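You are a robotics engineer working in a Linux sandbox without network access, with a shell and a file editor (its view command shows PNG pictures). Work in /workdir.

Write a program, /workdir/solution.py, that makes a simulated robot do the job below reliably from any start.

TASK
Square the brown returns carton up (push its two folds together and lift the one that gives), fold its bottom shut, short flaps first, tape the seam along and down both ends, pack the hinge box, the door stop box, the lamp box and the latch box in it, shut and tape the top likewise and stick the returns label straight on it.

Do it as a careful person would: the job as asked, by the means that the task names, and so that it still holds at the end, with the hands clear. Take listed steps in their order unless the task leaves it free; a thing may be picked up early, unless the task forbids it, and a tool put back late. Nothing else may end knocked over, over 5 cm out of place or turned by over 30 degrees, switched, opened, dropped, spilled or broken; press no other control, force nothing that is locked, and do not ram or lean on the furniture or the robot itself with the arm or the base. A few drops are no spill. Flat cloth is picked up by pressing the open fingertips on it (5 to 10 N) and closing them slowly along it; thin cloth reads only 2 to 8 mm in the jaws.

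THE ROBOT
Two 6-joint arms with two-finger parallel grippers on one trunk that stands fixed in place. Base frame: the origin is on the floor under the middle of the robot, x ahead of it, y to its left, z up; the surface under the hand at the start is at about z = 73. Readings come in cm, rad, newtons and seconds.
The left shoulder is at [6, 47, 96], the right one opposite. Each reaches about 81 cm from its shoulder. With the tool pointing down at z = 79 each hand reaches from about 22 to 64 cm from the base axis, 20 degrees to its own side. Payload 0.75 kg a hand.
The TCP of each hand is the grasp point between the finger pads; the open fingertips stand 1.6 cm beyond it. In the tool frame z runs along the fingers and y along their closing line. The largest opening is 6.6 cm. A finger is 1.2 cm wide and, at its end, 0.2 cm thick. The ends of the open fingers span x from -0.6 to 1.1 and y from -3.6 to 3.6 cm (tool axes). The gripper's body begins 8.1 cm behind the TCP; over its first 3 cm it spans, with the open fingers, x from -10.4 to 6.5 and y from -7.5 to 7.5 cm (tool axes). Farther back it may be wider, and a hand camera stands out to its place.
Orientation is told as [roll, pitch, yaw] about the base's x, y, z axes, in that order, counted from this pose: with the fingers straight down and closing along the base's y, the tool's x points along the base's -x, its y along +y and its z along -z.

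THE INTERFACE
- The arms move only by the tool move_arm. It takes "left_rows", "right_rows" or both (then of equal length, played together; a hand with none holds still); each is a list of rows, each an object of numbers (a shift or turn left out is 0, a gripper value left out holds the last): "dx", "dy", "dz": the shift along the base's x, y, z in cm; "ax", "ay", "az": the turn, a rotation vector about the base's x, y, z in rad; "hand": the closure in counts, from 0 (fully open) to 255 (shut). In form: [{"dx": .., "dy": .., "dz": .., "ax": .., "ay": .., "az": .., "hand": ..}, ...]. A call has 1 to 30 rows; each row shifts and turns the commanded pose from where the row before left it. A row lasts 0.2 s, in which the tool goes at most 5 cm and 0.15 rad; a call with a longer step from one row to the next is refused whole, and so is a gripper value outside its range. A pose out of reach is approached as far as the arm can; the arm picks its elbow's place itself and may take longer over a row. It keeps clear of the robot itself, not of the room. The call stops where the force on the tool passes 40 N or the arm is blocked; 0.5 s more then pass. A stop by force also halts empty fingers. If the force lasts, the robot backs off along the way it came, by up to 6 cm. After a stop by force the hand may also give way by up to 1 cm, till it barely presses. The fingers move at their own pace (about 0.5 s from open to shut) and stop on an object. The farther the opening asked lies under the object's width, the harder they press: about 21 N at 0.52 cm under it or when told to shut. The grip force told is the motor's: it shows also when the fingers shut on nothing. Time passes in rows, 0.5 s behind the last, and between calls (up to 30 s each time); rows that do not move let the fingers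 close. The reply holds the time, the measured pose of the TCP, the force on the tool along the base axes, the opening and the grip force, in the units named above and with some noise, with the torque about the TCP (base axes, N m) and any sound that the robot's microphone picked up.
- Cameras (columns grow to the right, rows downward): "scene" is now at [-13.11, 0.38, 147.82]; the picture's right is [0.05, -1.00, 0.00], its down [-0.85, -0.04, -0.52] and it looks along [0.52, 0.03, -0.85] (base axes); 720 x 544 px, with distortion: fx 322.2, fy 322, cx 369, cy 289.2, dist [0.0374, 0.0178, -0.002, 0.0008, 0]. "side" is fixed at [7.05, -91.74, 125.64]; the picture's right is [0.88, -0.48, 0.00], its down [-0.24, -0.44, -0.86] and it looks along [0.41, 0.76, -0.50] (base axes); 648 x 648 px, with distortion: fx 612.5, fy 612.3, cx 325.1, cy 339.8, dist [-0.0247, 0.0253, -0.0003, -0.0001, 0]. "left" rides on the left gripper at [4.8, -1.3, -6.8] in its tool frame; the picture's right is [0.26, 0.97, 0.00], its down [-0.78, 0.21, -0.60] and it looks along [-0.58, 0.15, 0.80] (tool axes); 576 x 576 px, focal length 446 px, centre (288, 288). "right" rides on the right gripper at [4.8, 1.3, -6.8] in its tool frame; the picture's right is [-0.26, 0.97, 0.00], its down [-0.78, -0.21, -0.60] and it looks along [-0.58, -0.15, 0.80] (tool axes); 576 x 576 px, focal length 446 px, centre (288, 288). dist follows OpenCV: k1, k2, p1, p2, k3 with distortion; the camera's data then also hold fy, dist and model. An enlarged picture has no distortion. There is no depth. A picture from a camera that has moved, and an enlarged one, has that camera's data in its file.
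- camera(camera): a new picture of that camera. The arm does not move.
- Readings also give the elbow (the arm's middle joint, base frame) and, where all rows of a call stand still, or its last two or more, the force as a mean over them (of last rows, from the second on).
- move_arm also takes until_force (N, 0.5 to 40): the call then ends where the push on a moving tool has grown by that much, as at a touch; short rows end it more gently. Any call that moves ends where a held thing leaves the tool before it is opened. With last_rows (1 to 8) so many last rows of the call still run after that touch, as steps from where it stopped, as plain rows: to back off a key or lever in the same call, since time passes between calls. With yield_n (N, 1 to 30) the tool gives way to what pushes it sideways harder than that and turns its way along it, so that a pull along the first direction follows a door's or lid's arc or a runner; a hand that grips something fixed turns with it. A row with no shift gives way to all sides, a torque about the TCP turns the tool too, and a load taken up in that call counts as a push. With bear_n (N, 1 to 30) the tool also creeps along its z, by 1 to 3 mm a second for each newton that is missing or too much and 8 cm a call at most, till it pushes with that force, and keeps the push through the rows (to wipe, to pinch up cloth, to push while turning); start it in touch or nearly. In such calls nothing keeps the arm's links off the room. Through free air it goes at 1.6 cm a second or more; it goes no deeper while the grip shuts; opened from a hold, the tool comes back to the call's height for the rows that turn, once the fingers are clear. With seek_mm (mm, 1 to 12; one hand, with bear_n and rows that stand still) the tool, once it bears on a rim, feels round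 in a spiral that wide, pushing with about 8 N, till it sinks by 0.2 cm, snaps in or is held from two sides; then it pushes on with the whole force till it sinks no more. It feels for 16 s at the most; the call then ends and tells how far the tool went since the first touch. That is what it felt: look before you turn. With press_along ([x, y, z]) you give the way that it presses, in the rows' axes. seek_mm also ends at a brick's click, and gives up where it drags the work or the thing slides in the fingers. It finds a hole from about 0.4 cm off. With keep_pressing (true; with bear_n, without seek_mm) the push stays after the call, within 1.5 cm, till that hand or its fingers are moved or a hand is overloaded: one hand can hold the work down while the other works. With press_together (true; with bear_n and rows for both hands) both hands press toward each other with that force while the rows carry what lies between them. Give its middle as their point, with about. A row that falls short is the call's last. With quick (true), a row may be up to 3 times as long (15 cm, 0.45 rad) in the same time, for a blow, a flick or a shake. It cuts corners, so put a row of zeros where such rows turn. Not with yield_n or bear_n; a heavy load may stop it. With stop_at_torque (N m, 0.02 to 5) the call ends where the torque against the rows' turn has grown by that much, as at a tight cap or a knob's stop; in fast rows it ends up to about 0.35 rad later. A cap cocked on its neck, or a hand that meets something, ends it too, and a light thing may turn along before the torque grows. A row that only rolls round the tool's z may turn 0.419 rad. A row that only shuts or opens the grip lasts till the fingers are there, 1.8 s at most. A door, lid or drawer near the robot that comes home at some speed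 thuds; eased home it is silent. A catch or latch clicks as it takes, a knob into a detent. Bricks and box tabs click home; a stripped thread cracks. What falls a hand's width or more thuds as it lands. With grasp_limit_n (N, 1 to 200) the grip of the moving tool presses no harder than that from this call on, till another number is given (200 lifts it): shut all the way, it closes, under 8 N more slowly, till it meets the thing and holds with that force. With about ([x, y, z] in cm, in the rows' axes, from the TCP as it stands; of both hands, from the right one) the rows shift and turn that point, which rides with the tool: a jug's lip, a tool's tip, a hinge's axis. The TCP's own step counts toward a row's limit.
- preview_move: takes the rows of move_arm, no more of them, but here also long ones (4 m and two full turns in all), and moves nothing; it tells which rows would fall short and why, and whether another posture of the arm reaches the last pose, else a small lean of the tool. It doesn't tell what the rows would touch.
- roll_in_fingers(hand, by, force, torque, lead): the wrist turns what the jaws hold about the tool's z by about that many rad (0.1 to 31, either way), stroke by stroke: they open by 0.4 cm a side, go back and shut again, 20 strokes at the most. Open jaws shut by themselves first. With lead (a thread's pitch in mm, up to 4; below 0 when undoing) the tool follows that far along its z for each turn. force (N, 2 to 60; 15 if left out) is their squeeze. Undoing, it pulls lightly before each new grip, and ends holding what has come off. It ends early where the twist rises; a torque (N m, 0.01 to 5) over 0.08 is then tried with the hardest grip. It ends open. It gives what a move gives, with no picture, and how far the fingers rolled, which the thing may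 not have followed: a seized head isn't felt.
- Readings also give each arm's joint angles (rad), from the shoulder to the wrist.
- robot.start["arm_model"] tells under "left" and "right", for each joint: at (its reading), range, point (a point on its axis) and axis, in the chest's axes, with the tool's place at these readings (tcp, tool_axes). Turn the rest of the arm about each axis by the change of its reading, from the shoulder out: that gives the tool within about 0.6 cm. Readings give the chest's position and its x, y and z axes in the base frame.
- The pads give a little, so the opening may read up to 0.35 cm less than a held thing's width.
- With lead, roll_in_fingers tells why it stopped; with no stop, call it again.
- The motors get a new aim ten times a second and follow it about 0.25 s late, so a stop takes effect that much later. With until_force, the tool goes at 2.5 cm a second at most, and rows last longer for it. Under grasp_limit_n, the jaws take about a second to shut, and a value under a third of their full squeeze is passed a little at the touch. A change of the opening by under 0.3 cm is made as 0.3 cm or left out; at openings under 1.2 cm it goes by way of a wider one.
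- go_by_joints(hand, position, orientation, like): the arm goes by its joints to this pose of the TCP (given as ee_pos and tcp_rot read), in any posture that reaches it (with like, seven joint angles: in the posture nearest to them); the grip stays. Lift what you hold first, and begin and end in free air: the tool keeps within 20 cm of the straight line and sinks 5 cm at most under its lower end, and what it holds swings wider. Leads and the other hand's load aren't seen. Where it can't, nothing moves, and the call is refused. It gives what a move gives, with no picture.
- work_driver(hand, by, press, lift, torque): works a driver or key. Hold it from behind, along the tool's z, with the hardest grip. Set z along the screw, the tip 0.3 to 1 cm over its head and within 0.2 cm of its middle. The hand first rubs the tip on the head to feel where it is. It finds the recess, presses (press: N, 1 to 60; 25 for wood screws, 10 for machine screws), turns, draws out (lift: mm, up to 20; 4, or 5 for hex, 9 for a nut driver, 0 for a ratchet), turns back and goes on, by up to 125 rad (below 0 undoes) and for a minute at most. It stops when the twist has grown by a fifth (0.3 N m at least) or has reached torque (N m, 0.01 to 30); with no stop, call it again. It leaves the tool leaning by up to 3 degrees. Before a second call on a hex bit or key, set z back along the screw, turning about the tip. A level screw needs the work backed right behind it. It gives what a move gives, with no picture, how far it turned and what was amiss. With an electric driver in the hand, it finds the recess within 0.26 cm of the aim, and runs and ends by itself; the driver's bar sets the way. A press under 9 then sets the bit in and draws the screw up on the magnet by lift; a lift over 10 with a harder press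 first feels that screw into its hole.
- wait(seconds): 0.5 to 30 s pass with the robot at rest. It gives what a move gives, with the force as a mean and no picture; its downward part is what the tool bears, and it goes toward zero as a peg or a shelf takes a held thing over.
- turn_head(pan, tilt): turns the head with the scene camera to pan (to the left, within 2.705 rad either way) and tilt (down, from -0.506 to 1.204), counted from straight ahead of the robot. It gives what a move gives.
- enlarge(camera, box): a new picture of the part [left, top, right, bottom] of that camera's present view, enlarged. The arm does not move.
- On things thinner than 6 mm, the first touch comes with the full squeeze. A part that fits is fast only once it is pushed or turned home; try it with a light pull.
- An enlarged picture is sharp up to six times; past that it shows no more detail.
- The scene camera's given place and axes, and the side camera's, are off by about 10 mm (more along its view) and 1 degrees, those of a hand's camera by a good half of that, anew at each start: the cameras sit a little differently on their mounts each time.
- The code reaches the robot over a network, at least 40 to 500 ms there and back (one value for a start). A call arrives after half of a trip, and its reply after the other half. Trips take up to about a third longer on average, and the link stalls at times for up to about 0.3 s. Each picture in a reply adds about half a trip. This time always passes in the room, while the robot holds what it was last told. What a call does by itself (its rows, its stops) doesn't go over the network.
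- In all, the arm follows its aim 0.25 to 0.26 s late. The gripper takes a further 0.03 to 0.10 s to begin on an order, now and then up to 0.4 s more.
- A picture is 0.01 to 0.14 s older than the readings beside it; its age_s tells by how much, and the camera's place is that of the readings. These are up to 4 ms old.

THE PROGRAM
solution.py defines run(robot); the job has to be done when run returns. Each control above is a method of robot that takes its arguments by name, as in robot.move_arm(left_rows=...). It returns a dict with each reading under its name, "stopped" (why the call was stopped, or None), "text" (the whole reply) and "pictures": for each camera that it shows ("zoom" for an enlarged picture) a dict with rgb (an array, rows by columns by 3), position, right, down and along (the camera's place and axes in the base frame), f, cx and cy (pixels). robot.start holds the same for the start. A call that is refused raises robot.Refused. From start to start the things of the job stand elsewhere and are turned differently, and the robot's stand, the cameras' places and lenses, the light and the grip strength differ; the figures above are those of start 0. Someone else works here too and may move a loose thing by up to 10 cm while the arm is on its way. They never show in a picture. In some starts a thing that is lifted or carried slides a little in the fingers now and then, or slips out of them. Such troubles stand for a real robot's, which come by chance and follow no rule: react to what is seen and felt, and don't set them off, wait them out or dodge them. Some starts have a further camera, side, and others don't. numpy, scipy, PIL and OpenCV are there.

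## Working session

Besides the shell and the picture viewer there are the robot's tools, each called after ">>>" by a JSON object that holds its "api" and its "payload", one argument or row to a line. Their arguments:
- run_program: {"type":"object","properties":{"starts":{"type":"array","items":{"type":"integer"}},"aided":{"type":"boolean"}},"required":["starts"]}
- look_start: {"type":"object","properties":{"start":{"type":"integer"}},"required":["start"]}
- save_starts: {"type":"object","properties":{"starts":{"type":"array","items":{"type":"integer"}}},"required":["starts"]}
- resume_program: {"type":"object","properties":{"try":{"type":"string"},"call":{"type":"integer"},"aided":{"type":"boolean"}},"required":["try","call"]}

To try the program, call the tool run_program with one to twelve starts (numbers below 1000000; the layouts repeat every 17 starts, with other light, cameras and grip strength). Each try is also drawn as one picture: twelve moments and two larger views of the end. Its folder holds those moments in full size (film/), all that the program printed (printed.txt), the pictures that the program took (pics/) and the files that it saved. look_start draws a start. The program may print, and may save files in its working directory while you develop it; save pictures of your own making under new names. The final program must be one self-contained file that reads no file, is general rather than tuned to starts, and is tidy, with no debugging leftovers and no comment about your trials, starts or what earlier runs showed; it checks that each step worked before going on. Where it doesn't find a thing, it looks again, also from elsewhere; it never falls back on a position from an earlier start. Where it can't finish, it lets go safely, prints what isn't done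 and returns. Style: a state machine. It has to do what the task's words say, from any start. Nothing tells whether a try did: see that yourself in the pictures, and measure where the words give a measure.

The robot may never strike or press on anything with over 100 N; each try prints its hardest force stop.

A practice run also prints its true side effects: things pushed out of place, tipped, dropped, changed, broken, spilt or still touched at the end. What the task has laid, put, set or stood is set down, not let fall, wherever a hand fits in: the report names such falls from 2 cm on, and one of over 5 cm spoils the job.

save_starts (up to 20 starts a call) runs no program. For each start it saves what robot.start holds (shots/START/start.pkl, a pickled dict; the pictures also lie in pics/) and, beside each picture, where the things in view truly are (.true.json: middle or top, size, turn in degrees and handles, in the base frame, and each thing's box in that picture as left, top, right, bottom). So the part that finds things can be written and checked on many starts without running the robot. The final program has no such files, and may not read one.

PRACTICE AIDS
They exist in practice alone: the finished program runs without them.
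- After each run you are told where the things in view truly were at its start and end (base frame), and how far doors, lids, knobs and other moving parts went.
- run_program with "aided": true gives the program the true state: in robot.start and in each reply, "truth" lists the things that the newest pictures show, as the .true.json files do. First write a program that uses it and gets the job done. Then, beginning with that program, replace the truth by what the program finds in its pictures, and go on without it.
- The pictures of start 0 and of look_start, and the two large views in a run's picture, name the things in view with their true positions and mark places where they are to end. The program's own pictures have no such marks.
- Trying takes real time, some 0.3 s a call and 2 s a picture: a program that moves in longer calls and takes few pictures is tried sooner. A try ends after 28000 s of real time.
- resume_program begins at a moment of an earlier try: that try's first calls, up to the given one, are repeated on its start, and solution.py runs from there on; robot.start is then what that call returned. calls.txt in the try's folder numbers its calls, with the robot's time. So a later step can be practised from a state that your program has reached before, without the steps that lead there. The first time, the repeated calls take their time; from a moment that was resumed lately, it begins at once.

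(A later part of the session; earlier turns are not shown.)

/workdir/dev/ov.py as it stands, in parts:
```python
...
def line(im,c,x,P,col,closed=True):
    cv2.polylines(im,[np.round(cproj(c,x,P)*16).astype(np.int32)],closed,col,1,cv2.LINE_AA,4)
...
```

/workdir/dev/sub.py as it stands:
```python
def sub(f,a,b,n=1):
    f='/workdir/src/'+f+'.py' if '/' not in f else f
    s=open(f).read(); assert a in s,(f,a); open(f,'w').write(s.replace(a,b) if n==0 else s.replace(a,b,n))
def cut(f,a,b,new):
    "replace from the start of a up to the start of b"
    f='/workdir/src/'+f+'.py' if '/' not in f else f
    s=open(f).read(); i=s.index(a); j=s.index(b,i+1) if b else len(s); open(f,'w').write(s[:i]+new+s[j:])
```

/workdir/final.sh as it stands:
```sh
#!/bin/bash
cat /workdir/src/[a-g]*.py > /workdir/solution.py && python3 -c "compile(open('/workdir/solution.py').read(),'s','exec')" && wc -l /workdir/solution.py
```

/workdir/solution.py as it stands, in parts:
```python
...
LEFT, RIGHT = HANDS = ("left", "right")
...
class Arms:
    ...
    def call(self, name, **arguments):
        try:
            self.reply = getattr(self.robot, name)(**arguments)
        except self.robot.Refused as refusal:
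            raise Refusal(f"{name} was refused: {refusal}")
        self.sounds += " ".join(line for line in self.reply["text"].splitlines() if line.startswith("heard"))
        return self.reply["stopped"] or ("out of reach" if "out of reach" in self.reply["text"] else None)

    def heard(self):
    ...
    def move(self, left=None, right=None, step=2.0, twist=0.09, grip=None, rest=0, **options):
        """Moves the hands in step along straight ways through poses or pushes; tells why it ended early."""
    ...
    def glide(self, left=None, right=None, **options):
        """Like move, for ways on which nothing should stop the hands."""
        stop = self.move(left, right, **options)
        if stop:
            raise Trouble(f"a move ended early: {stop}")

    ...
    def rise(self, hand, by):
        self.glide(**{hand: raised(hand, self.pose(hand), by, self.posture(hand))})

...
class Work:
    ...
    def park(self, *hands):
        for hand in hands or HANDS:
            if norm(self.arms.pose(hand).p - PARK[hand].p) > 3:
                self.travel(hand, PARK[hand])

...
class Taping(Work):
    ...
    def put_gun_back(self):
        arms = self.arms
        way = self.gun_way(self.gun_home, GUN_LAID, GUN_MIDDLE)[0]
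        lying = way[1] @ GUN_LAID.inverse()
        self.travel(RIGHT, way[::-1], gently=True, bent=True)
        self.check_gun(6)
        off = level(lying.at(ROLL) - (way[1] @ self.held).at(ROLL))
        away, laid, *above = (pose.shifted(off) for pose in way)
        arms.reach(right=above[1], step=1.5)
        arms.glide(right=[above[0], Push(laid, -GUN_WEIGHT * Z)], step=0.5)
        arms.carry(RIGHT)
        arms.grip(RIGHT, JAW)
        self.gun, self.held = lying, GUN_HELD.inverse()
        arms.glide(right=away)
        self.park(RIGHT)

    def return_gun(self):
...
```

```bash
cd /workdir; cat > /tmp/p.py <<'E'
exec(open('/workdir/dev/sub.py').read())
sub('b_arms','''        self.sounds += " ".join(line for line in self.reply["text"].splitlines() if line.startswith("heard"))
        return self.reply["stopped"] or ("out of reach" if "out of reach" in self.reply["text"] else None)
''','''        lines = self.reply["text"].splitlines()
        self.sounds += " ".join(line for line in lines if line.startswith("heard"))
        return self.reply["stopped"] or next((line for line in lines if "out of reach" in line), None)
''')
sub('e_job','''        arms.glide(right=away)
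        self.park(RIGHT)
''','''        if arms.move(right=away):
            arms.rise(RIGHT, 4)
        self.park(RIGHT)
''')
E
python3 /tmp/p.py; grep -n '"out of reach"' src/*.py; python3 dev/names.py; rm -rf src_117; cp -r src src_117; ./final.sh; python3 -c "
import ast;ast.parse(open('/workdir/solution.py').read())"; tail -3 solution.py
```

```text
src/b_arms.py:96:        return self.reply["stopped"] or next((line for line in lines if "out of reach" in line), None)
undefined set() {'_replace'}
unused ['run']
long [] 2850
2849 /workdir/solution.py
        state = job.step(state)
    if not job.gun_in_place:
        print("Not done: putting the tape gun back.")
```

>>> {"api": "run_program", "payload": {
  "starts": [51,53,54,55,58,59,60,61,62,64,66,67]
}}

```text
start 51: the program ran to its end; ended at 1343 s after 819 calls; force stops 0; side effects: none; picture: runs/117_start51/film.png
truly, at the start (base frame, cm): brown returns carton middle [37.9, -21.5, 73.2], turned -76.0 degrees; hinge box middle [30.6, 16.3, 74.9], turned -87.0 degrees; brown returns carton inside top [33.5, -22.6, 81.8], turned -76.0 degrees; door stop box middle [31.1, 6.1, 75.4], turned -87.0 degrees; lamp box middle [38.4, 16.7, 76.3], turned -87.0 degrees; latch box middle [39.1, 6.6, 75.1], turned -87.0 degrees; returns label middle [50.4, 1.5, 80.5], turned -61.0 degrees; spares tray middle [34.9, 11.3, 73.6], turned -87.0 degrees; label feeder middle [52.7, 2.8, 76.7], turned -61.0 degrees; brown returns carton left wall middle [37.0, -18.1, 73.9], turned to 2.0 degrees (shut 90.0, open 0.0); brown returns carton left bottom flap middle [28.3, -20.2, 73.9], turned to 0.0 degrees (shut 90.0, open 0.0); brown returns carton front bottom flap middle [28.8, -23.7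, 73.2], turned to 0.0 degrees (shut 90.0, open 0.0); brown returns carton left top flap middle [45.8, -16.0, 73.9], turned to 0.0 degrees (shut 90.0, open 0.0); brown returns carton front top flap middle [47.0, -19.3, 73.2], turned to 0.0 degrees (shut 90.0, open 0.0); brown returns carton back wall middle [41.9, -38.1, 74.2], turned to 178.0 degrees (shut 90.0, open 0.0); brown returns carton back bottom flap middle [32.7, -40.3, 74.2], turned to 0.0 degrees (shut 90.0, open 0.0)
truly, at the end (base frame, cm): brown returns carton middle [44.8, -18.4, 78.2], turned -60.0 degrees; hinge box middle [40.0, -21.6, 74.8], turned 120.0 degrees; brown returns carton inside top [37.3, -22.8, 73.8], turned -60.0 degrees; door stop box middle [36.8, -15.4, 75.7], turned -58.0 degrees; lamp box middle [30.7, -19.0, 76.6], turned 119.0 degrees; latch box middle [34.4, -25.0, 75.2], turned -59.0 degrees; returns label middle [33.2, -23.9, 83.5], turned -150.0 degrees; blue tape gun middle [43.1, -64.7, 75.9], turned 17.0 degrees; brown returns carton right top flap middle [41.2, -29.6, 82.9], turned to 90.0 degrees (shut 90.0, open 0.0); brown returns carton back top flap middle [33.5, -25.0, 83.3], turned to 90.2 degrees (shut 90.0, open 0.0); brown returns carton right wall middle [43.3, -33.4, 78.2], turned to 89.8 degrees (shut 90.0, open 0.0); brown returns carton back wall middle [29.7, -27.1, 78.2], turned to 90.2 degrees (shut 90.0, open 0.0); brown returns carton right bottom flap middle [41.2, -29.6, 73.5], turned to 89.7 degrees (shut 90.0, open 0.0); brown returns carton front top flap middle [41.1, -20.6, 83.3], turned to 90.2 degrees (shut 90.0, open 0.0); brown returns carton back bottom flap middle [33.5, -25.0, 73.2], turned to 90.0 degrees (shut 90.0, open 0.0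); brown returns carton left top flap middle [33.4, -15.9, 82.9], turned to 90.0 degrees (shut 90.0, open 0.0)
truly, parts that move: brown returns carton left wall turns from 90 (shut) to 0 (open) degrees: 2 at the start, 2 to 130.9 on the way, 89.8 at the end; brown returns carton left bottom flap turns from 90 (shut) to 0 (open) degrees: 0 at the start, -0.2 to 107 on the way, 89.7 at the end; brown returns carton front bottom flap turns from 90 (shut) to 0 (open) degrees: 0 at the start, -0.8 to 90.3 on the way, 90 at the end; brown returns carton left top flap turns from 90 (shut) to 0 (open) degrees: 0 at the start, -1.4 to 100.5 on the way, 90 at the end; brown returns carton front top flap turns from 90 (shut) to 0 (open) degrees: 0 at the start, -5.4 to 90.3 on the way, 90.2 at the end; brown returns carton back wall turns from 90 (shut) to 0 (open) degrees: 178 at the start, 49.2 to 178 on the way, 90.2 at the end; brown returns carton back bottom flap turns from 90 (shut) to 0 (open) degrees: 0 at the start, -25.3 to 90.4 on the way, 90 at the end; brown returns carton back top flap turns from 90 (shut) to 0 (open) degrees: 0 at the start, -9.1 to 90.3 on the way, 90.2 at the end

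start 53: the program ran to its end; ended at 1228 s after 821 calls; force stops 0; side effects: none; picture: runs/117_start53/film.png
truly, at the start (base frame, cm): brown returns carton middle [37.4, -9.4, 73.2], turned -93.0 degrees; hinge box middle [29.4, 10.7, 74.9], turned 3.0 degrees; brown returns carton inside top [32.9, -9.1, 81.8], turned -93.0 degrees; door stop box middle [39.6, 11.2, 75.4], turned 3.0 degrees; lamp box middle [29.0, 18.5, 76.3], turned 3.0 degrees; latch box middle [39.2, 19.2, 75.1], turned 3.0 degrees; returns label middle [52.4, 18.9, 80.5], turned -77.0 degrees; spares tray middle [34.4, 15.0, 73.6], turned 3.0 degrees; brown returns carton left bottom flap middle [28.6, -5.4, 73.9], turned to 0.0 degrees (shut 90.0, open 0.0); brown returns carton front bottom flap middle [28.0, -8.9, 73.2], turned to 0.0 degrees (shut 90.0, open 0.0); brown returns carton left wall middle [37.6, -5.9, 73.9], turned to 2.0 degrees (shut 90.0, open 0.0); brown returns carton back bottom flap middle [27.1, -25.8, 74.2], turned to 0.0 degrees (shut 90.0, open 0.0); label feeder middle [54.9, 19.4, 76.7], turned -77.0 degrees; brown returns carton left top flap middle [46.6, -6.3, 73.9], turned to 0.0 degrees (shut 90.0, open 0.0); brown returns carton back wall middle [36.5, -26.3, 74.2], turned to 178.0 degrees (shut 90.0, open 0.0); brown returns carton front top flap middle [46.8, -9.9, 73.2], turned to 0.0 degrees (shut 90.0, open 0.0)
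truly, at the end (base frame, cm): brown returns carton middle [43.7, -15.9, 78.2], turned -60.0 degrees; hinge box middle [38.8, -19.6, 75.0], turned -61.0 degrees; brown returns carton inside top [36.2, -20.3, 73.8], turned -60.0 degrees; door stop box middle [35.4, -13.3, 75.7], turned -58.0 degrees; lamp box middle [29.6, -16.7, 76.6], turned -59.0 degrees; latch box middle [33.4, -22.5, 75.2], turned -60.0 degrees; returns label middle [32.5, -21.5, 83.5], turned -151.0 degrees; blue tape gun middle [43.7, -53.0, 75.9], turned 7.0 degrees; brown returns carton right top flap middle [40.1, -27.1, 82.9], turned to 90.0 degrees (shut 90.0, open 0.0); brown returns carton right wall middle [42.2, -30.9, 78.2], turned to 89.7 degrees (shut 90.0, open 0.0); brown returns carton back top flap middle [32.4, -22.5, 83.3], turned to 90.2 degrees (shut 90.0, open 0.0); brown returns carton back wall middle [28.7, -24.6, 78.2], turned to 90.3 degrees (shut 90.0, open 0.0); brown returns carton front top flap middle [40.0, -18.1, 83.3], turned to 90.2 degrees (shut 90.0, open 0.0); brown returns carton back bottom flap middle [32.4, -22.5, 73.2], turned to 90.0 degrees (shut 90.0, open 0.0); brown returns carton left top flap middle [32.3, -13.5, 82.9], turned to 90.0 degrees (shut 90.0, open 0.0)
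truly, parts that move: brown returns carton left bottom flap turns from 90 (shut) to 0 (open) degrees: 0 at the start, -0.1 to 101.3 on the way, 89.7 at the end; brown returns carton front bottom flap turns from 90 (shut) to 0 (open) degrees: 0 at the start, -1.7 to 90.3 on the way, 90 at the end; brown returns carton left wall turns from 90 (shut) to 0 (open) degrees: 2 at the start, 2 to 132.1 on the way, 89.7 at the end; brown returns carton back bottom flap turns from 90 (shut) to 0 (open) degrees: 0 at the start, -18.7 to 90.4 on the way, 90 at the end; brown returns carton left top flap turns from 90 (shut) to 0 (open) degrees: 0 at the start, -2.2 to 98.1 on the way, 90 at the end; brown returns carton back wall turns from 90 (shut) to 0 (open) degrees: 178 at the start, 47.9 to 178 on the way, 90.3 at the end; brown returns carton front top flap turns from 90 (shut) to 0 (open) degrees: 0 at the start, -4.2 to 90.3 on the way, 90.2 at the end; brown returns carton back top flap turns from 90 (shut) to 0 (open) degrees: 0 at the start, -9.2 to 90.3 on the way, 90.2 at the end

start 54: the program ran to its end; ended at 1390 s after 892 calls; force stops 0; side effects: none; picture: runs/117_start54/film.png
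truly, at the start (base frame, cm): brown returns carton middle [47.0, -21.8, 73.2], turned -90.0 degrees; hinge box middle [32.9, 17.4, 74.9], turned -71.0 degrees; brown returns carton inside top [42.5, -21.8, 81.8], turned -90.0 degrees; door stop box middle [36.2, 7.8, 75.4], turned -71.0 degrees; lamp box middle [40.3, 19.9, 76.3], turned -71.0 degrees; latch box middle [43.8, 10.3, 75.1], turned -71.0 degrees; returns label middle [56.9, 5.7, 80.5], turned -90.0 degrees; spares tray middle [38.4, 13.8, 73.6], turned -71.0 degrees; brown returns carton back bottom flap middle [37.6, -38.8, 74.2], turned to 0.0 degrees (shut 90.0, open 0.0); brown returns carton front bottom flap middle [37.6, -21.8, 73.2], turned to 0.0 degrees (shut 90.0, open 0.0); brown returns carton left bottom flap middle [38.0, -18.3, 73.9], turned to 0.0 degrees (shut 90.0, open 0.0); brown returns carton back wall middle [47.0, -38.8, 74.2], turned to 178.0 degrees (shut 90.0, open 0.0); brown returns carton left wall middle [47.0, -18.3, 73.9], turned to 2.0 degrees (shut 90.0, open 0.0); brown returns carton right bottom flap middle [38.0, -42.3, 73.5], turned to -0.0 degrees (shut 90.0, open 0.0); brown returns carton right wall middle [47.0, -42.3, 73.5], turned to 2.0 degrees (shut 90.0, open 0.0); label feeder middle [59.5, 5.7, 76.7], turned -90.0 degrees
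truly, at the end (base frame, cm): brown returns carton middle [44.3, -18.1, 78.2], turned -58.0 degrees; hinge box middle [39.9, -21.4, 75.0], turned 124.0 degrees; brown returns carton inside top [36.9, -22.7, 73.8], turned -58.0 degrees; door stop box middle [35.7, -15.3, 75.7], turned 125.0 degrees; lamp box middle [30.4, -18.9, 76.6], turned -55.0 degrees; latch box middle [34.2, -24.9, 75.2], turned -58.0 degrees; returns label middle [33.0, -24.2, 83.5], turned -149.0 degrees; brown returns carton right top flap middle [41.1, -29.4, 82.9], turned to 89.9 degrees (shut 90.0, open 0.0); brown returns carton back top flap middle [33.2, -25.0, 83.3], turned to 90.2 degrees (shut 90.0, open 0.0); brown returns carton right wall middle [43.3, -33.0, 78.2], turned to 89.8 degrees (shut 90.0, open 0.0); brown returns carton back wall middle [29.5, -27.3, 78.2], turned to 90.2 degrees (shut 90.0, open 0.0); blue tape gun middle [48.3, -66.0, 75.9], turned 10.0 degrees; brown returns carton right bottom flap middle [41.1, -29.4, 73.5], turned to 89.7 degrees (shut 90.0, open 0.0); brown returns carton front top flap middle [40.6, -20.3, 83.3], turned to 90.2 degrees (shut 90.0, open 0.0); brown returns carton back bottom flap middle [33.2, -25.0, 73.2], turned to 90.0 degrees (shut 90.0, open 0.0); brown returns carton left top flap middle [32.7, -16.0, 82.9], turned to 89.9 degrees (shut 90.0, open 0.0)
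truly, parts that move: brown returns carton back bottom flap turns from 90 (shut) to 0 (open) degrees: 0 at the start, -10.6 to 90.3 on the way, 90 at the end; brown returns carton front bottom flap turns from 90 (shut) to 0 (open) degrees: 0 at the start, -0.4 to 90.3 on the way, 90 at the end; brown returns carton left bottom flap turns from 90 (shut) to 0 (open) degrees: 0 at the start, 0 to 100.6 on the way, 89.7 at the end; brown returns carton back wall turns from 90 (shut) to 0 (open) degrees: 178 at the start, 45 to 178 on the way, 90.2 at the end; brown returns carton left wall turns from 90 (shut) to 0 (open) degrees: 2 at the start, 2 to 135 on the way, 89.8 at the end; brown returns carton right bottom flap turns from 90 (shut) to 0 (open) degrees: -0 at the start, -0.1 to 158.6 on the way, 89.7 at the end; brown returns carton right wall turns from 90 (shut) to 0 (open) degrees: 2 at the start, 2 to 135 on the way, 89.8 at the end; brown returns carton back top flap turns from 90 (shut) to 0 (open) degrees: 0 at the start, -10.5 to 90.3 on the way, 90.2 at the end
open_up: the carton has not opened
fold_short_flaps: the right flap does not give

start 55: the program ran to its end; ended at 1290 s after 761 calls; force stops 0; side effects: none; picture: runs/117_start55/film.png
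truly, at the start (base frame, cm): brown returns carton middle [46.1, -14.3, 73.2], turned -106.0 degrees; hinge box middle [29.7, 10.4, 74.9], turned 8.0 degrees; brown returns carton inside top [41.8, -13.1, 81.8], turned -106.0 degrees; door stop box middle [39.8, 11.8, 75.4], turned 8.0 degrees; lamp box middle [28.6, 18.1, 76.3], turned 8.0 degrees; latch box middle [38.7, 19.7, 75.1], turned 8.0 degrees; returns label middle [52.4, 7.9, 80.5], turned -78.0 degrees; spares tray middle [34.3, 15.1, 73.6], turned 8.0 degrees; label feeder middle [55.0, 8.4, 76.7], turned -78.0 degrees; brown returns carton front bottom flap middle [37.1, -11.7, 73.2], turned to 0.0 degrees (shut 90.0, open 0.0); brown returns carton back bottom flap middle [32.5, -28.1, 74.2], turned to 0.0 degrees (shut 90.0, open 0.0); brown returns carton left bottom flap middle [38.4, -8.5, 73.9], turned to 0.0 degrees (shut 90.0, open 0.0); brown returns carton right bottom flap middle [31.9, -31.6, 73.5], turned to -0.0 degrees (shut 90.0, open 0.0); brown returns carton back wall middle [41.5, -30.6, 74.2], turned to 178.0 degrees (shut 90.0, open 0.0); brown returns carton left wall middle [47.1, -10.9, 73.9], turned to 2.0 degrees (shut 90.0, open 0.0); brown returns carton left top flap middle [55.7, -13.3, 73.9], turned to 0.0 degrees (shut 90.0, open 0.0)
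truly, at the end (base frame, cm): brown returns carton middle [62.4, -19.0, 78.2], turned -93.0 degrees; hinge box middle [29.7, 10.4, 74.9], turned 8.0 degrees; brown returns carton inside top [53.7, -18.6, 73.8], turned -93.0 degrees; door stop box middle [39.8, 11.8, 75.4], turned 8.0 degrees; lamp box middle [28.6, 18.1, 76.3], turned 8.0 degrees; latch box middle [38.7, 19.7, 75.1], turned 8.0 degrees; returns label middle [52.4, 7.9, 80.5], turned -78.0 degrees; blue tape gun middle [44.6, -60.4, 75.9], turned 0.0 degrees; brown returns carton right top flap middle [53.2, -30.5, 87.2], turned to 0.7 degrees (shut 90.0, open 0.0); brown returns carton right wall middle [53.2, -30.5, 78.2], turned to 91.6 degrees (shut 90.0, open 0.0); brown returns carton back top flap middle [45.2, -17.7, 87.6], turned to 1.4 degrees (shut 90.0, open 0.0)
truly, parts that move: brown returns carton front bottom flap turns from 90 (shut) to 0 (open) degrees: 0 at the start, -0.5 to 90.3 on the way, 90.1 at the end; brown returns carton back bottom flap turns from 90 (shut) to 0 (open) degrees: 0 at the start, -14 to 90.3 on the way, 90.2 at the end; brown returns carton left bottom flap turns from 90 (shut) to 0 (open) degrees: 0 at the start, 0 to 100.8 on the way, 89.9 at the end; brown returns carton right bottom flap turns from 90 (shut) to 0 (open) degrees: -0 at the start, -0.1 to 161.1 on the way, 89.9 at the end; brown returns carton back wall turns from 90 (shut) to 0 (open) degrees: 178 at the start, 45 to 178 on the way, 88.4 at the end; brown returns carton left wall turns from 90 (shut) to 0 (open) degrees: 2 at the start, 2 to 135 on the way, 91.6 at the end; brown returns carton left top flap turns from 90 (shut) to 0 (open) degrees: 0 at the start, -1.5 to 0.1 on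 the way, -0.9 at the end; brown returns carton front top flap turns from 90 (shut) to 0 (open) degrees: 0 at the start, -0.7 to 3.9 on the way, -0.7 at the end
open_up: the carton has not opened
open_up: the carton has not opened
open_up: the carton has not opened
open_up: the carton has not opened
open_up: the carton has not opened
set_upright: the upper flap is not in the fingers
set_upright: the upper flap is not in the fingers
take_far_flap: there is no room to push the carton
take_far_flap: there is no room to push the carton
take_far_flap: there is no room to push the carton
take_far_flap: there is no room to push the carton
take_far_flap: there is no room to push the carton
take_far_flap: there is no room to push the carton
take_far_flap: there is no room to push the carton
take_far_flap: there is no room to push the carton
take_far_flap: there is no room to push the carton
take_far_flap: there is no room to push the carton
take_far_flap: there is no room to push the carton
take_far_flap: there is no room to push the carton
take_far_flap: there is no room to push the carton
take_far_flap: there is no room to push the carton
take_far_flap: there is no room to push the carton
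Not done: packing the boxes; shutting and taping its top; sticking the label on.

start 58: the program ran to its end; ended at 1309 s after 794 calls; force stops 0; side effects: none; picture: runs/117_start58/film.png
truly, at the start (base frame, cm): brown returns carton middle [45.1, -24.9, 73.2], turned -78.0 degrees; hinge box middle [42.0, 8.3, 74.9], turned 96.0 degrees; brown returns carton inside top [40.7, -25.8, 81.8], turned -78.0 degrees; door stop box middle [40.9, 18.4, 75.4], turned 96.0 degrees; lamp box middle [34.2, 7.4, 76.3], turned 96.0 degrees; latch box middle [32.9, 17.5, 75.1], turned 96.0 degrees; returns label middle [51.8, 9.9, 80.5], turned -83.0 degrees; spares tray middle [37.4, 13.0, 73.6], turned 96.0 degrees; label feeder middle [54.4, 10.2, 76.7], turned -83.0 degrees; brown returns carton left bottom flap middle [35.6, -23.3, 73.9], turned to 0.0 degrees (shut 90.0, open 0.0); brown returns carton front bottom flap middle [35.9, -26.8, 73.2], turned to 0.0 degrees (shut 90.0, open 0.0); brown returns carton left wall middle [44.4, -21.5, 73.9], turned to 2.0 degrees (shut 90.0, open 0.0); brown returns carton left top flap middle [53.2, -19.6, 73.9], turned to 0.0 degrees (shut 90.0, open 0.0); brown returns carton front top flap middle [54.3, -23.0, 73.2], turned to 0.0 degrees (shut 90.0, open 0.0); brown returns carton back bottom flap middle [39.4, -43.5, 74.2], turned to 0.0 degrees (shut 90.0, open 0.0); brown returns carton back wall middle [48.6, -41.5, 74.2], turned to 178.0 degrees (shut 90.0, open 0.0)
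truly, at the end (base frame, cm): hinge box middle [40.0, -21.2, 74.8], turned -60.0 degrees; brown returns carton inside top [37.5, -22.7, 73.8], turned -57.0 degrees; door stop box middle [36.3, -15.8, 75.7], turned -56.0 degrees; lamp box middle [30.8, -18.7, 76.6], turned 124.0 degrees; latch box middle [34.8, -24.6, 75.2], turned -57.0 degrees; returns label middle [33.6, -24.1, 83.5], turned -148.0 degrees; brown returns carton right top flap middle [41.7, -29.0, 82.9], turned to 90.0 degrees (shut 90.0, open 0.0); blue tape gun middle [47.8, -59.7, 75.9], turned -2.0 degrees; brown returns carton back top flap middle [33.5, -24.6, 83.3], turned to 90.2 degrees (shut 90.0, open 0.0); brown returns carton right wall middle [43.9, -32.7, 78.2], turned to 91.8 degrees (shut 90.0, open 0.0); brown returns carton back wall middle [29.9, -26.9, 78.2], turned to 88.2 degrees (shut 90.0, open 0.0); brown returns carton right bottom flap middle [41.7, -29.0, 73.5], turned to 89.7 degrees (shut 90.0, open 0.0); brown returns carton front top flap middle [41.1, -20.3, 83.3], turned to 90.2 degrees (shut 90.0, open 0.0); brown returns carton back bottom flap middle [33.5, -24.6, 73.2], turned to 90.0 degrees (shut 90.0, open 0.0); brown returns carton left top flap middle [33.0, -15.9, 82.9], turned to 90.0 degrees (shut 90.0, open 0.0)
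truly, parts that move: brown returns carton left bottom flap turns from 90 (shut) to 0 (open) degrees: 0 at the start, -0.2 to 101.3 on the way, 89.7 at the end; brown returns carton front bottom flap turns from 90 (shut) to 0 (open) degrees: 0 at the start, -0.2 to 90.3 on the way, 90 at the end; brown returns carton left wall turns from 90 (shut) to 0 (open) degrees: 2 at the start, 2 to 135 on the way, 91.8 at the end; brown returns carton left top flap turns from 90 (shut) to 0 (open) degrees: 0 at the start, -1.4 to 101 on the way, 90 at the end; brown returns carton front top flap turns from 90 (shut) to 0 (open) degrees: 0 at the start, -3.3 to 90.3 on the way, 90.2 at the end; brown returns carton back bottom flap turns from 90 (shut) to 0 (open) degrees: 0 at the start, -21.5 to 90.4 on the way, 90 at the end; brown returns carton back wall turns from 90 (shut) to 0 (open) degrees: 178 at the start, 45 to 178 on the way, 88.2 at the end; brown returns carton right bottom flap turns from 90 (shut) to 0 (open) degrees: -0 at the start, -0 to 156.2 on the way, 89.7 at the end

start 59: the program ran to its end; ended at 1291 s after 865 calls; force stops 0; side effects: none; picture: runs/117_start59/film.png
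truly, at the start (base frame, cm): hinge box middle [37.2, 20.4, 74.9], turned 79.0 degrees; brown returns carton inside top [33.4, -5.7, 81.8], turned -84.0 degrees; door stop box middle [39.1, 30.5, 75.4], turned 79.0 degrees; lamp box middle [29.5, 21.9, 76.3], turned 79.0 degrees; latch box middle [31.3, 32.0, 75.1], turned 79.0 degrees; returns label middle [55.6, 23.1, 80.5], turned -115.0 degrees; brown returns carton left wall middle [37.4, -1.7, 73.9], turned to 2.0 degrees (shut 90.0, open 0.0); brown returns carton left bottom flap middle [28.5, -2.7, 73.9], turned to 0.0 degrees (shut 90.0, open 0.0); brown returns carton front bottom flap middle [28.5, -6.2, 73.2], turned to 0.0 degrees (shut 90.0, open 0.0); brown returns carton left top flap middle [46.4, -0.7, 73.9], turned to 0.0 degrees (shut 90.0, open 0.0); brown returns carton front top flap middle [47.1, -4.2, 73.2], turned to 0.0 degrees (shut 90.0, open 0.0); brown returns carton back wall middle [39.6, -22.1, 74.2], turned to 178.0 degrees (shut 90.0, open 0.0); brown returns carton back bottom flap middle [30.3, -23.1, 74.2], turned to 0.0 degrees (shut 90.0, open 0.0); spares tray middle [34.3, 26.3, 73.6], turned 79.0 degrees; label feeder middle [58.0, 21.9, 76.7], turned -115.0 degrees; brown returns carton right wall middle [40.0, -25.6, 73.5], turned to 2.0 degrees (shut 90.0, open 0.0)
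truly, at the end (base frame, cm): hinge box middle [40.7, -18.6, 74.8], turned -55.0 degrees; brown returns carton inside top [38.0, -20.1, 73.8], turned -55.0 degrees; door stop box middle [36.2, -13.7, 75.7], turned -52.0 degrees; lamp box middle [31.3, -16.7, 76.6], turned -56.0 degrees; latch box middle [35.7, -22.5, 75.2], turned -51.0 degrees; returns label middle [33.8, -22.0, 83.5], turned -145.0 degrees; blue tape gun middle [42.6, -42.0, 75.9], turned 19.0 degrees; brown returns carton right top flap middle [42.5, -26.6, 82.9], turned to 90.0 degrees (shut 90.0, open 0.0); brown returns carton back top flap middle [34.4, -22.7, 83.3], turned to 90.2 degrees (shut 90.0, open 0.0); brown returns carton back wall middle [30.9, -25.2, 78.2], turned to 90.3 degrees (shut 90.0, open 0.0); spares tray middle [34.2, 26.3, 73.6], turned 79.0 degrees; brown returns carton right wall middle [45.0, -30.1, 78.2], turned to 89.7 degrees (shut 90.0, open 0.0); brown returns carton right bottom flap middle [42.5, -26.6, 73.5], turned to 89.7 degrees (shut 90.0, open 0.0); brown returns carton back bottom flap middle [34.4, -22.7, 73.2], turned to 90.0 degrees (shut 90.0, open 0.0); brown returns carton front top flap middle [41.5, -17.6, 83.3], turned to 90.2 degrees (shut 90.0, open 0.0); brown returns carton left top flap middle [33.5, -13.7, 82.9], turned to 90.0 degrees (shut 90.0, open 0.0)
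truly, parts that move: brown returns carton left wall turns from 90 (shut) to 0 (open) degrees: 2 at the start, 2 to 135 on the way, 89.7 at the end; brown returns carton left bottom flap turns from 90 (shut) to 0 (open) degrees: 0 at the start, 0 to 107.2 on the way, 89.7 at the end; brown returns carton front bottom flap turns from 90 (shut) to 0 (open) degrees: 0 at the start, -0.5 to 90.3 on the way, 90 at the end; brown returns carton left top flap turns from 90 (shut) to 0 (open) degrees: 0 at the start, -1.4 to 100 on the way, 90 at the end; brown returns carton front top flap turns from 90 (shut) to 0 (open) degrees: 0 at the start, -3.4 to 90.3 on the way, 90.2 at the end; brown returns carton back wall turns from 90 (shut) to 0 (open) degrees: 178 at the start, 45 to 178 on the way, 90.3 at the end; brown returns carton back bottom flap turns from 90 (shut) to 0 (open) degrees: 0 at the start, -14.7 to 90.4 on the way, 90 at the end; brown returns carton right wall turns from 90 (shut) to 0 (open) degrees: 2 at the start, 2 to 135 on the way, 89.7 at the end
fetch_gun: a move ended early: stopped in row 11 (right hand): the held thing left the tool; the commanded pose is now the measured one

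start 60: the program ran to its end; ended at 2245 s after 1270 calls; force stops 0; side effects: none; picture: runs/117_start60/film.png
truly, at the start (base frame, cm): brown returns carton middle [43.1, -12.8, 73.2], turned -91.0 degrees; hinge box middle [29.1, 18.1, 74.9], turned -69.0 degrees; brown returns carton inside top [38.6, -12.7, 81.8], turned -91.0 degrees; door stop box middle [32.9, 8.6, 75.4], turned -69.0 degrees; lamp box middle [36.4, 20.9, 76.3], turned -69.0 degrees; latch box middle [40.3, 11.5, 75.1], turned -69.0 degrees; returns label middle [52.4, 22.3, 80.5], turned -114.0 degrees; brown returns carton left bottom flap middle [34.2, -9.1, 73.9], turned to 0.0 degrees (shut 90.0, open 0.0); brown returns carton front bottom flap middle [33.7, -12.6, 73.2], turned to 0.0 degrees (shut 90.0, open 0.0); brown returns carton left wall middle [43.2, -9.3, 73.9], turned to 2.0 degrees (shut 90.0, open 0.0); brown returns carton back bottom flap middle [33.3, -29.6, 74.2], turned to 0.0 degrees (shut 90.0, open 0.0); brown returns carton back wall middle [42.7, -29.8, 74.2], turned to 178.0 degrees (shut 90.0, open 0.0); brown returns carton right bottom flap middle [33.6, -33.1, 73.5], turned to -0.0 degrees (shut 90.0, open 0.0); brown returns carton left top flap middle [52.2, -9.5, 73.9], turned to 0.0 degrees (shut 90.0, open 0.0); brown returns carton front top flap middle [52.5, -13.0, 73.2], turned to 0.0 degrees (shut 90.0, open 0.0); brown returns carton right wall middle [42.6, -33.3, 73.5], turned to 2.0 degrees (shut 90.0, open 0.0)
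truly, at the end (base frame, cm): brown returns carton middle [45.8, -17.1, 78.2], turned -57.0 degrees; hinge box middle [40.8, -20.7, 74.8], turned -57.0 degrees; brown returns carton inside top [38.5, -21.8, 73.8], turned -57.0 degrees; door stop box middle [37.7, -15.1, 75.7], turned -54.0 degrees; lamp box middle [31.7, -18.3, 76.6], turned -55.0 degrees; latch box middle [35.7, -24.4, 75.2], turned -55.0 degrees; returns label middle [34.5, -23.5, 83.5], turned -148.0 degrees; blue tape gun middle [42.0, -51.1, 75.9], turned 13.0 degrees; brown returns carton right top flap middle [42.7, -28.5, 82.9], turned to 90.4 degrees (shut 90.0, open 0.0); brown returns carton back top flap middle [34.8, -24.2, 83.3], turned to 90.3 degrees (shut 90.0, open 0.0); brown returns carton back wall middle [31.2, -26.5, 78.2], turned to 90.3 degrees (shut 90.0, open 0.0); brown returns carton right wall middle [45.0, -32.1, 78.2], turned to 89.7 degrees (shut 90.0, open 0.0); brown returns carton right bottom flap middle [42.7, -28.5, 73.5], turned to 89.7 degrees (shut 90.0, open 0.0); brown returns carton back bottom flap middle [34.8, -24.2, 73.2], turned to 90.0 degrees (shut 90.0, open 0.0); brown returns carton front top flap middle [42.2, -19.4, 83.3], turned to 90.2 degrees (shut 90.0, open 0.0); brown returns carton left top flap middle [34.3, -15.2, 82.9], turned to 90.0 degrees (shut 90.0, open 0.0)
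truly, parts that move: brown returns carton left bottom flap turns from 90 (shut) to 0 (open) degrees: 0 at the start, 0 to 110.4 on the way, 89.7 at the end; brown returns carton front bottom flap turns from 90 (shut) to 0 (open) degrees: 0 at the start, -0.5 to 90.3 on the way, 90 at the end; brown returns carton left wall turns from 90 (shut) to 0 (open) degrees: 2 at the start, 2 to 135 on the way, 89.7 at the end; brown returns carton back bottom flap turns from 90 (shut) to 0 (open) degrees: 0 at the start, -13 to 90.5 on the way, 90 at the end; brown returns carton back wall turns from 90 (shut) to 0 (open) degrees: 178 at the start, 45 to 178 on the way, 90.3 at the end; brown returns carton right bottom flap turns from 90 (shut) to 0 (open) degrees: -0 at the start, -0.6 to 155.9 on the way, 89.7 at the end; brown returns carton left top flap turns from 90 (shut) to 0 (open) degrees: 0 at the start, -1.4 to 99.2 on the way, 90 at the end; brown returns carton front top flap turns from 90 (shut) to 0 (open) degrees: 0 at the start, -3.9 to 90.4 on the way, 90.2 at the end
check_tape: the tape has a gap
check_tape: the tape has a gap
check_tape: the tape has a gap
check_tape: the tape has a gap
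check_tape: the tape has a gap

start 61: the program ran to its end; ended at 1201 s after 800 calls; force stops 0; side effects: none; picture: runs/117_start61/film.png
truly, at the start (base frame, cm): brown returns carton middle [46.4, -12.9, 73.2], turned -96.0 degrees; hinge box middle [42.6, 11.1, 74.9], turned 117.0 degrees; brown returns carton inside top [41.9, -12.4, 81.8], turned -96.0 degrees; door stop box middle [37.9, 20.2, 75.4], turned 117.0 degrees; lamp box middle [35.7, 7.5, 76.3], turned 117.0 degrees; latch box middle [30.8, 16.5, 75.1], turned 117.0 degrees; returns label middle [54.8, 13.7, 80.5], turned -86.0 degrees; spares tray middle [36.6, 13.9, 73.6], turned 117.0 degrees; brown returns carton left bottom flap middle [37.8, -8.4, 73.9], turned to 0.0 degrees (shut 90.0, open 0.0); brown returns carton front bottom flap middle [37.0, -11.9, 73.2], turned to 0.0 degrees (shut 90.0, open 0.0); brown returns carton back bottom flap middle [35.3, -28.8, 74.2], turned to 0.0 degrees (shut 90.0, open 0.0); brown returns carton left wall middle [46.7, -9.4, 73.9], turned to 2.0 degrees (shut 90.0, open 0.0); label feeder middle [57.4, 13.8, 76.7], turned -86.0 degrees; brown returns carton right bottom flap middle [35.3, -32.3, 73.5], turned to -0.0 degrees (shut 90.0, open 0.0); brown returns carton back wall middle [44.6, -29.8, 74.2], turned to 178.0 degrees (shut 90.0, open 0.0); brown returns carton left top flap middle [55.7, -10.3, 73.9], turned to 0.0 degrees (shut 90.0, open 0.0)
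truly, at the end (base frame, cm): brown returns carton middle [45.6, -16.7, 78.2], turned -59.0 degrees; hinge box middle [41.2, -20.2, 75.0], turned 121.0 degrees; brown returns carton inside top [38.2, -21.1, 73.8], turned -59.0 degrees; door stop box middle [37.1, -14.3, 75.7], turned 121.0 degrees; lamp box middle [31.3, -17.4, 76.6], turned 122.0 degrees; latch box middle [35.6, -23.2, 75.2], turned 122.0 degrees; returns label middle [34.6, -22.5, 83.5], turned -148.0 degrees; blue tape gun middle [44.9, -52.8, 75.9], turned 26.0 degrees; brown returns carton right top flap middle [42.3, -27.9, 82.9], turned to 90.0 degrees (shut 90.0, open 0.0); brown returns carton back top flap middle [34.5, -23.4, 83.3], turned to 90.2 degrees (shut 90.0, open 0.0); brown returns carton right wall middle [44.5, -31.6, 78.2], turned to 89.8 degrees (shut 90.0, open 0.0); brown returns carton back wall middle [30.8, -25.7, 78.2], turned to 90.2 degrees (shut 90.0, open 0.0); brown returns carton right bottom flap middle [42.3, -27.9, 73.5], turned to 89.7 degrees (shut 90.0, open 0.0); brown returns carton back bottom flap middle [34.5, -23.4, 73.2], turned to 90.0 degrees (shut 90.0, open 0.0); brown returns carton front top flap middle [41.9, -18.9, 83.3], turned to 90.2 degrees (shut 90.0, open 0.0); brown returns carton left top flap middle [34.1, -14.4, 82.9], turned to 89.9 degrees (shut 90.0, open 0.0)
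truly, parts that move: brown returns carton left bottom flap turns from 90 (shut) to 0 (open) degrees: 0 at the start, -0.1 to 102.5 on the way, 89.7 at the end; brown returns carton front bottom flap turns from 90 (shut) to 0 (open) degrees: 0 at the start, -0.3 to 90.3 on the way, 90 at the end; brown returns carton back bottom flap turns from 90 (shut) to 0 (open) degrees: 0 at the start, -15.6 to 90.5 on the way, 90 at the end; brown returns carton left wall turns from 90 (shut) to 0 (open) degrees: 2 at the start, 2 to 135 on the way, 89.8 at the end; brown returns carton right bottom flap turns from 90 (shut) to 0 (open) degrees: -0 at the start, -0.2 to 163.9 on the way, 89.7 at the end; brown returns carton back wall turns from 90 (shut) to 0 (open) degrees: 178 at the start, 45 to 178 on the way, 90.2 at the end; brown returns carton left top flap turns from 90 (shut) to 0 (open) degrees: 0 at the start, -1.5 to 95.6 on the way, 89.9 at the end; brown returns carton front top flap turns from 90 (shut) to 0 (open) degrees: 0 at the start, -2.9 to 90.3 on the way, 90.2 at the end

start 62: the program ran to its end; ended at 476 s after 300 calls; force stops 17, the hardest at 46 N; side effects: returns carton left is still touched; returns carton back bottom is still touched; picture: runs/117_start62/film.png
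truly, at the start (base frame, cm): brown returns carton middle [41.1, -25.9, 73.2], turned -65.0 degrees; hinge box middle [36.5, 5.3, 74.9], turned 85.0 degrees; brown returns carton inside top [37.1, -27.7, 81.8], turned -65.0 degrees; door stop box middle [37.4, 15.5, 75.4], turned 85.0 degrees; lamp box middle [28.7, 6.0, 76.3], turned 85.0 degrees; latch box middle [29.4, 16.2, 75.1], turned 85.0 degrees; returns label middle [49.1, 4.7, 80.5], turned -69.0 degrees; brown returns carton left wall middle [39.7, -22.7, 73.9], turned to 2.0 degrees (shut 90.0, open 0.0); brown returns carton left bottom flap middle [31.5, -26.4, 73.9], turned to 0.0 degrees (shut 90.0, open 0.0); brown returns carton front bottom flap middle [32.6, -29.8, 73.2], turned to 0.0 degrees (shut 90.0, open 0.0); brown returns carton left top flap middle [47.8, -18.9, 73.9], turned to 0.0 degrees (shut 90.0, open 0.0); spares tray middle [33.0, 10.9, 73.6], turned 85.0 degrees; brown returns carton front top flap middle [49.7, -21.9, 73.2], turned to 0.0 degrees (shut 90.0, open 0.0); brown returns carton back wall middle [48.2, -41.3, 74.2], turned to 178.0 degrees (shut 90.0, open 0.0); brown returns carton back bottom flap middle [39.7, -45.2, 74.2], turned to 0.0 degrees (shut 90.0, open 0.0); label feeder middle [51.6, 5.6, 76.7], turned -69.0 degrees
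truly, at the end (base frame, cm): brown returns carton middle [33.9, 34.8, 91.3], turned 28.0 degrees; hinge box middle [36.5, 5.3, 74.9], turned 85.0 degrees; brown returns carton inside top [28.9, 42.6, 94.2], turned 28.0 degrees; door stop box middle [37.4, 15.5, 75.4], turned 85.0 degrees; lamp box middle [28.1, 7.0, 76.3], turned 97.0 degrees; latch box middle [28.1, 17.0, 75.1], turned 85.0 degrees; returns label middle [49.1, 4.7, 80.5], turned -69.0 degrees; brown returns carton back bottom flap middle [24.0, 51.8, 97.5], turned to -14.7 degrees (shut 90.0, open 0.0); brown returns carton right bottom flap middle [37.6, 48.1, 101.6], turned to 10.1 degrees (shut 90.0, open 0.0); brown returns carton back wall middle [27.2, 50.6, 88.8], turned to 92.7 degrees (shut 90.0, open 0.0); brown returns carton right wall middle [41.0, 48.2, 93.3], turned to 87.3 degrees (shut 90.0, open 0.0); brown returns carton front bottom flap middle [31.1, 34.9, 100.3], turned to -0.6 degrees (shut 90.0, open 0.0); brown returns carton left bottom flap middle [21.6, 39.0, 94.2], turned to 64.9 degrees (shut 90.0, open 0.0); brown returns carton back top flap middle [30.0, 50.5, 79.9], turned to -1.3 degrees (shut 90.0, open 0.0); brown returns carton right top flap middle [43.6, 47.9, 84.7], turned to 0.8 degrees (shut 90.0, open 0.0); brown returns carton left wall middle [20.1, 37.2, 86.9], turned to 87.3 degrees (shut 90.0, open 0.0)
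truly, parts that move: brown returns carton left wall turns from 90 (shut) to 0 (open) degrees: 2 at the start, 2 to 135 on the way, 87.3 at the end; brown returns carton left bottom flap turns from 90 (shut) to 0 (open) degrees: 0 at the start, -0.2 to 111.4 on the way, 64.9 at the end; brown returns carton front bottom flap turns from 90 (shut) to 0 (open) degrees: 0 at the start, -12.5 to 9.3 on the way, -0.6 at the end; brown returns carton left top flap turns from 90 (shut) to 0 (open) degrees: 0 at the start, -1.4 to 0.3 on the way, 0.3 at the end; brown returns carton front top flap turns from 90 (shut) to 0 (open) degrees: 0 at the start, -0.5 to 9.3 on the way, 6.7 at the end; brown returns carton back wall turns from 90 (shut) to 0 (open) degrees: 178 at the start, 45 to 178 on the way, 92.7 at the end; brown returns carton back bottom flap turns from 90 (shut) to 0 (open) degrees: 0 at the start, -25 to 0.9 on the way, -14.7 at the end; brown returns carton back top flap turns from 90 (shut) to 0 (open) degrees: 0 at the start, -1.8 to 2.1 on the way, -1.3 at the end
its way: stopped (left hand): the force on the tool passed its limit at 46 N (the readings are from after the stop); the commanded pose is now the measured one
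recover: the left arm was stopped on its way: stopped (left hand): the force on the tool passed its limit at 45 N (the readings are from after the stop); the commanded pose is now the measured one
recover: the left arm was stopped on its way: stopped (left hand): the force on the tool passed its limit at 45 N (the readings are from after the stop); the commanded pose is now the measured one
recover: the left arm was stopped on its way: stopped (left hand): the force on the tool passed its limit at 45 N (the readings are from after the stop); the commanded pose is now the measured one
recover: the left arm was stopped on its way: stopped (left hand): the force on the tool passed its limit at 45 N (the readings are from after the stop); the commanded pose is now the measured one
recover: the left arm was stopped on its way: stopped (left hand): the force on the tool passed its limit at 44 N (the readings are from after the stop); the commanded pose is now the measured one
recover: the left arm was stopped on its way: stopped (left hand): the force on the tool passed its limit at 45 N (the readings are from after the stop); the commanded pose is now the measured one
recover: the left arm was stopped on its way: stopped (left hand): the force on the tool passed its limit at 44 N (the readings are from after the stop); the commanded pose is now the measured one
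recover: the left arm was stopped on its way: stopped (left hand): the force on the tool passed its limit at 44 N (the readings are from after the stop); the commanded pose is now the measured one
recover: the left arm was stopped on its way: stopped (left hand): the force on the tool passed its limit at 44 N (the readings are from after the stop); the commanded pose is now the measured one
recover: the left arm was stopped on its way: stopped (left hand): the force on the tool passed its limit at 43 N (the readings are from after the stop); the commanded pose is now the measured one
Not done: squaring the carton up and shutting and taping its bottom; turning it over; packing the boxes; shutting and taping its top; sticking the label on.
The hands are not clear: the left arm was stopped on its way: stopped (left hand): the force on the tool passed its limit at 43 N (the readings are from after the stop); the commanded pose is now the measured one

start 64: the program ran to its end; ended at 1327 s after 846 calls; force stops 0; side effects: none; picture: runs/117_start64/film.png
truly, at the start (base frame, cm): brown returns carton middle [50.0, -15.8, 73.2], turned -107.0 degrees; hinge box middle [43.9, 16.2, 74.9], turned 90.0 degrees; brown returns carton inside top [45.7, -14.5, 81.8], turned -107.0 degrees; door stop box middle [43.8, 26.4, 75.4], turned 90.0 degrees; lamp box middle [36.1, 16.2, 76.3], turned 90.0 degrees; latch box middle [35.8, 26.4, 75.1], turned 90.0 degrees; returns label middle [57.8, 10.4, 80.5], turned -75.0 degrees; brown returns carton front bottom flap middle [41.0, -13.1, 73.2], turned to 0.0 degrees (shut 90.0, open 0.0); brown returns carton left bottom flap middle [42.4, -9.8, 73.9], turned to 0.0 degrees (shut 90.0, open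 0.0); spares tray middle [39.9, 21.4, 73.6], turned 90.0 degrees; brown returns carton back bottom flap middle [36.0, -29.3, 74.2], turned to 0.0 degrees (shut 90.0, open 0.0); brown returns carton left wall middle [51.0, -12.4, 73.9], turned to 2.0 degrees (shut 90.0, open 0.0); brown returns carton right bottom flap middle [35.4, -32.8, 73.5], turned to -0.0 degrees (shut 90.0, open 0.0); brown returns carton back wall middle [45.0, -32.0, 74.2], turned to 178.0 degrees (shut 90.0, open 0.0); label feeder middle [60.3, 11.1, 76.7], turned -75.0 degrees; brown returns carton left top flap middle [59.6, -15.1, 73.9], turned to 0.0 degrees (shut 90.0, open 0.0)
truly, at the end (base frame, cm): brown returns carton middle [45.1, -17.7, 78.2], turned -63.0 degrees; hinge box middle [40.1, -20.7, 74.8], turned 119.0 degrees; brown returns carton inside top [37.4, -21.7, 73.8], turned -63.0 degrees; door stop box middle [36.7, -14.7, 75.7], turned -59.0 degrees; lamp box middle [31.0, -17.3, 76.6], turned -60.0 degrees; latch box middle [34.7, -23.7, 75.2], turned -64.0 degrees; returns label middle [33.6, -22.9, 83.5], turned -153.0 degrees; blue tape gun middle [44.9, -54.1, 75.9], turned 11.0 degrees; brown returns carton right top flap middle [41.0, -28.7, 82.9], turned to 89.9 degrees (shut 90.0, open 0.0); brown returns carton right wall middle [43.0, -32.5, 78.2], turned to 89.6 degrees (shut 90.0, open 0.0); brown returns carton back top flap middle [33.6, -23.8, 83.3], turned to 90.2 degrees (shut 90.0, open 0.0); brown returns carton back wall middle [29.7, -25.8, 78.2], turned to 90.4 degrees (shut 90.0, open 0.0); brown returns carton right bottom flap middle [41.0, -28.7, 73.5], turned to 89.7 degrees (shut 90.0, open 0.0); brown returns carton front top flap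 middle [41.3, -19.7, 83.3], turned to 90.2 degrees (shut 90.0, open 0.0); brown returns carton back bottom flap middle [33.6, -23.8, 73.2], turned to 90.0 degrees (shut 90.0, open 0.0); spares tray middle [39.9, 21.4, 73.6], turned 90.0 degrees
truly, parts that move: brown returns carton front bottom flap turns from 90 (shut) to 0 (open) degrees: 0 at the start, -1.5 to 90.3 on the way, 90 at the end; brown returns carton left bottom flap turns from 90 (shut) to 0 (open) degrees: 0 at the start, 0 to 106.7 on the way, 89.7 at the end; brown returns carton back bottom flap turns from 90 (shut) to 0 (open) degrees: 0 at the start, -18.9 to 90.3 on the way, 90 at the end; brown returns carton left wall turns from 90 (shut) to 0 (open) degrees: 2 at the start, 2 to 135 on the way, 89.6 at the end; brown returns carton right bottom flap turns from 90 (shut) to 0 (open) degrees: -0 at the start, -0 to 163.4 on the way, 89.7 at the end; brown returns carton back wall turns from 90 (shut) to 0 (open) degrees: 178 at the start, 45 to 178 on the way, 90.4 at the end; brown returns carton left top flap turns from 90 (shut) to 0 (open) degrees: 0 at the start, -1.4 to 94.7 on the way, 89.9 at the end; brown returns carton front top flap turns from 90 (shut) to 0 (open) degrees: 0 at the start, -3.1 to 90.3 on the way, 90.2 at the end

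start 66: the program ran to its end; ended at 757 s after 632 calls; force stops 0; side effects: none; picture: runs/117_start66/film.png
truly, at the start (base frame, cm): brown returns carton middle [45.1, -15.0, 73.2], turned -90.0 degrees; hinge box middle [41.2, 13.1, 74.9], turned 75.0 degrees; brown returns carton inside top [40.6, -15.0, 81.8], turned -90.0 degrees; door stop box middle [43.9, 23.0, 75.4], turned 75.0 degrees; lamp box middle [33.7, 15.2, 76.3], turned 75.0 degrees; latch box middle [36.2, 25.1, 75.1], turned 75.0 degrees; returns label middle [58.4, 6.0, 80.5], turned -90.0 degrees; brown returns carton left bottom flap middle [36.1, -11.5, 73.9], turned to 0.0 degrees (shut 90.0, open 0.0); brown returns carton front bottom flap middle [35.7, -15.0, 73.2], turned to 0.0 degrees (shut 90.0, open 0.0); spares tray middle [38.7, 19.2, 73.6], turned 75.0 degrees; brown returns carton left wall middle [45.0, -11.5, 73.9], turned to 2.0 degrees (shut 90.0, open 0.0); brown returns carton back bottom flap middle [35.7, -32.0, 74.2], turned to 0.0 degrees (shut 90.0, open 0.0); brown returns carton right bottom flap middle [36.1, -35.5, 73.5], turned to -0.0 degrees (shut 90.0, open 0.0); brown returns carton back wall middle [45.1, -32.0, 74.2], turned to 178.0 degrees (shut 90.0, open 0.0); brown returns carton left top flap middle [54.0, -11.4, 73.9], turned to 0.0 degrees (shut 90.0, open 0.0); brown returns carton front top flap middle [54.4, -14.9, 73.2], turned to 0.0 degrees (shut 90.0, open 0.0)
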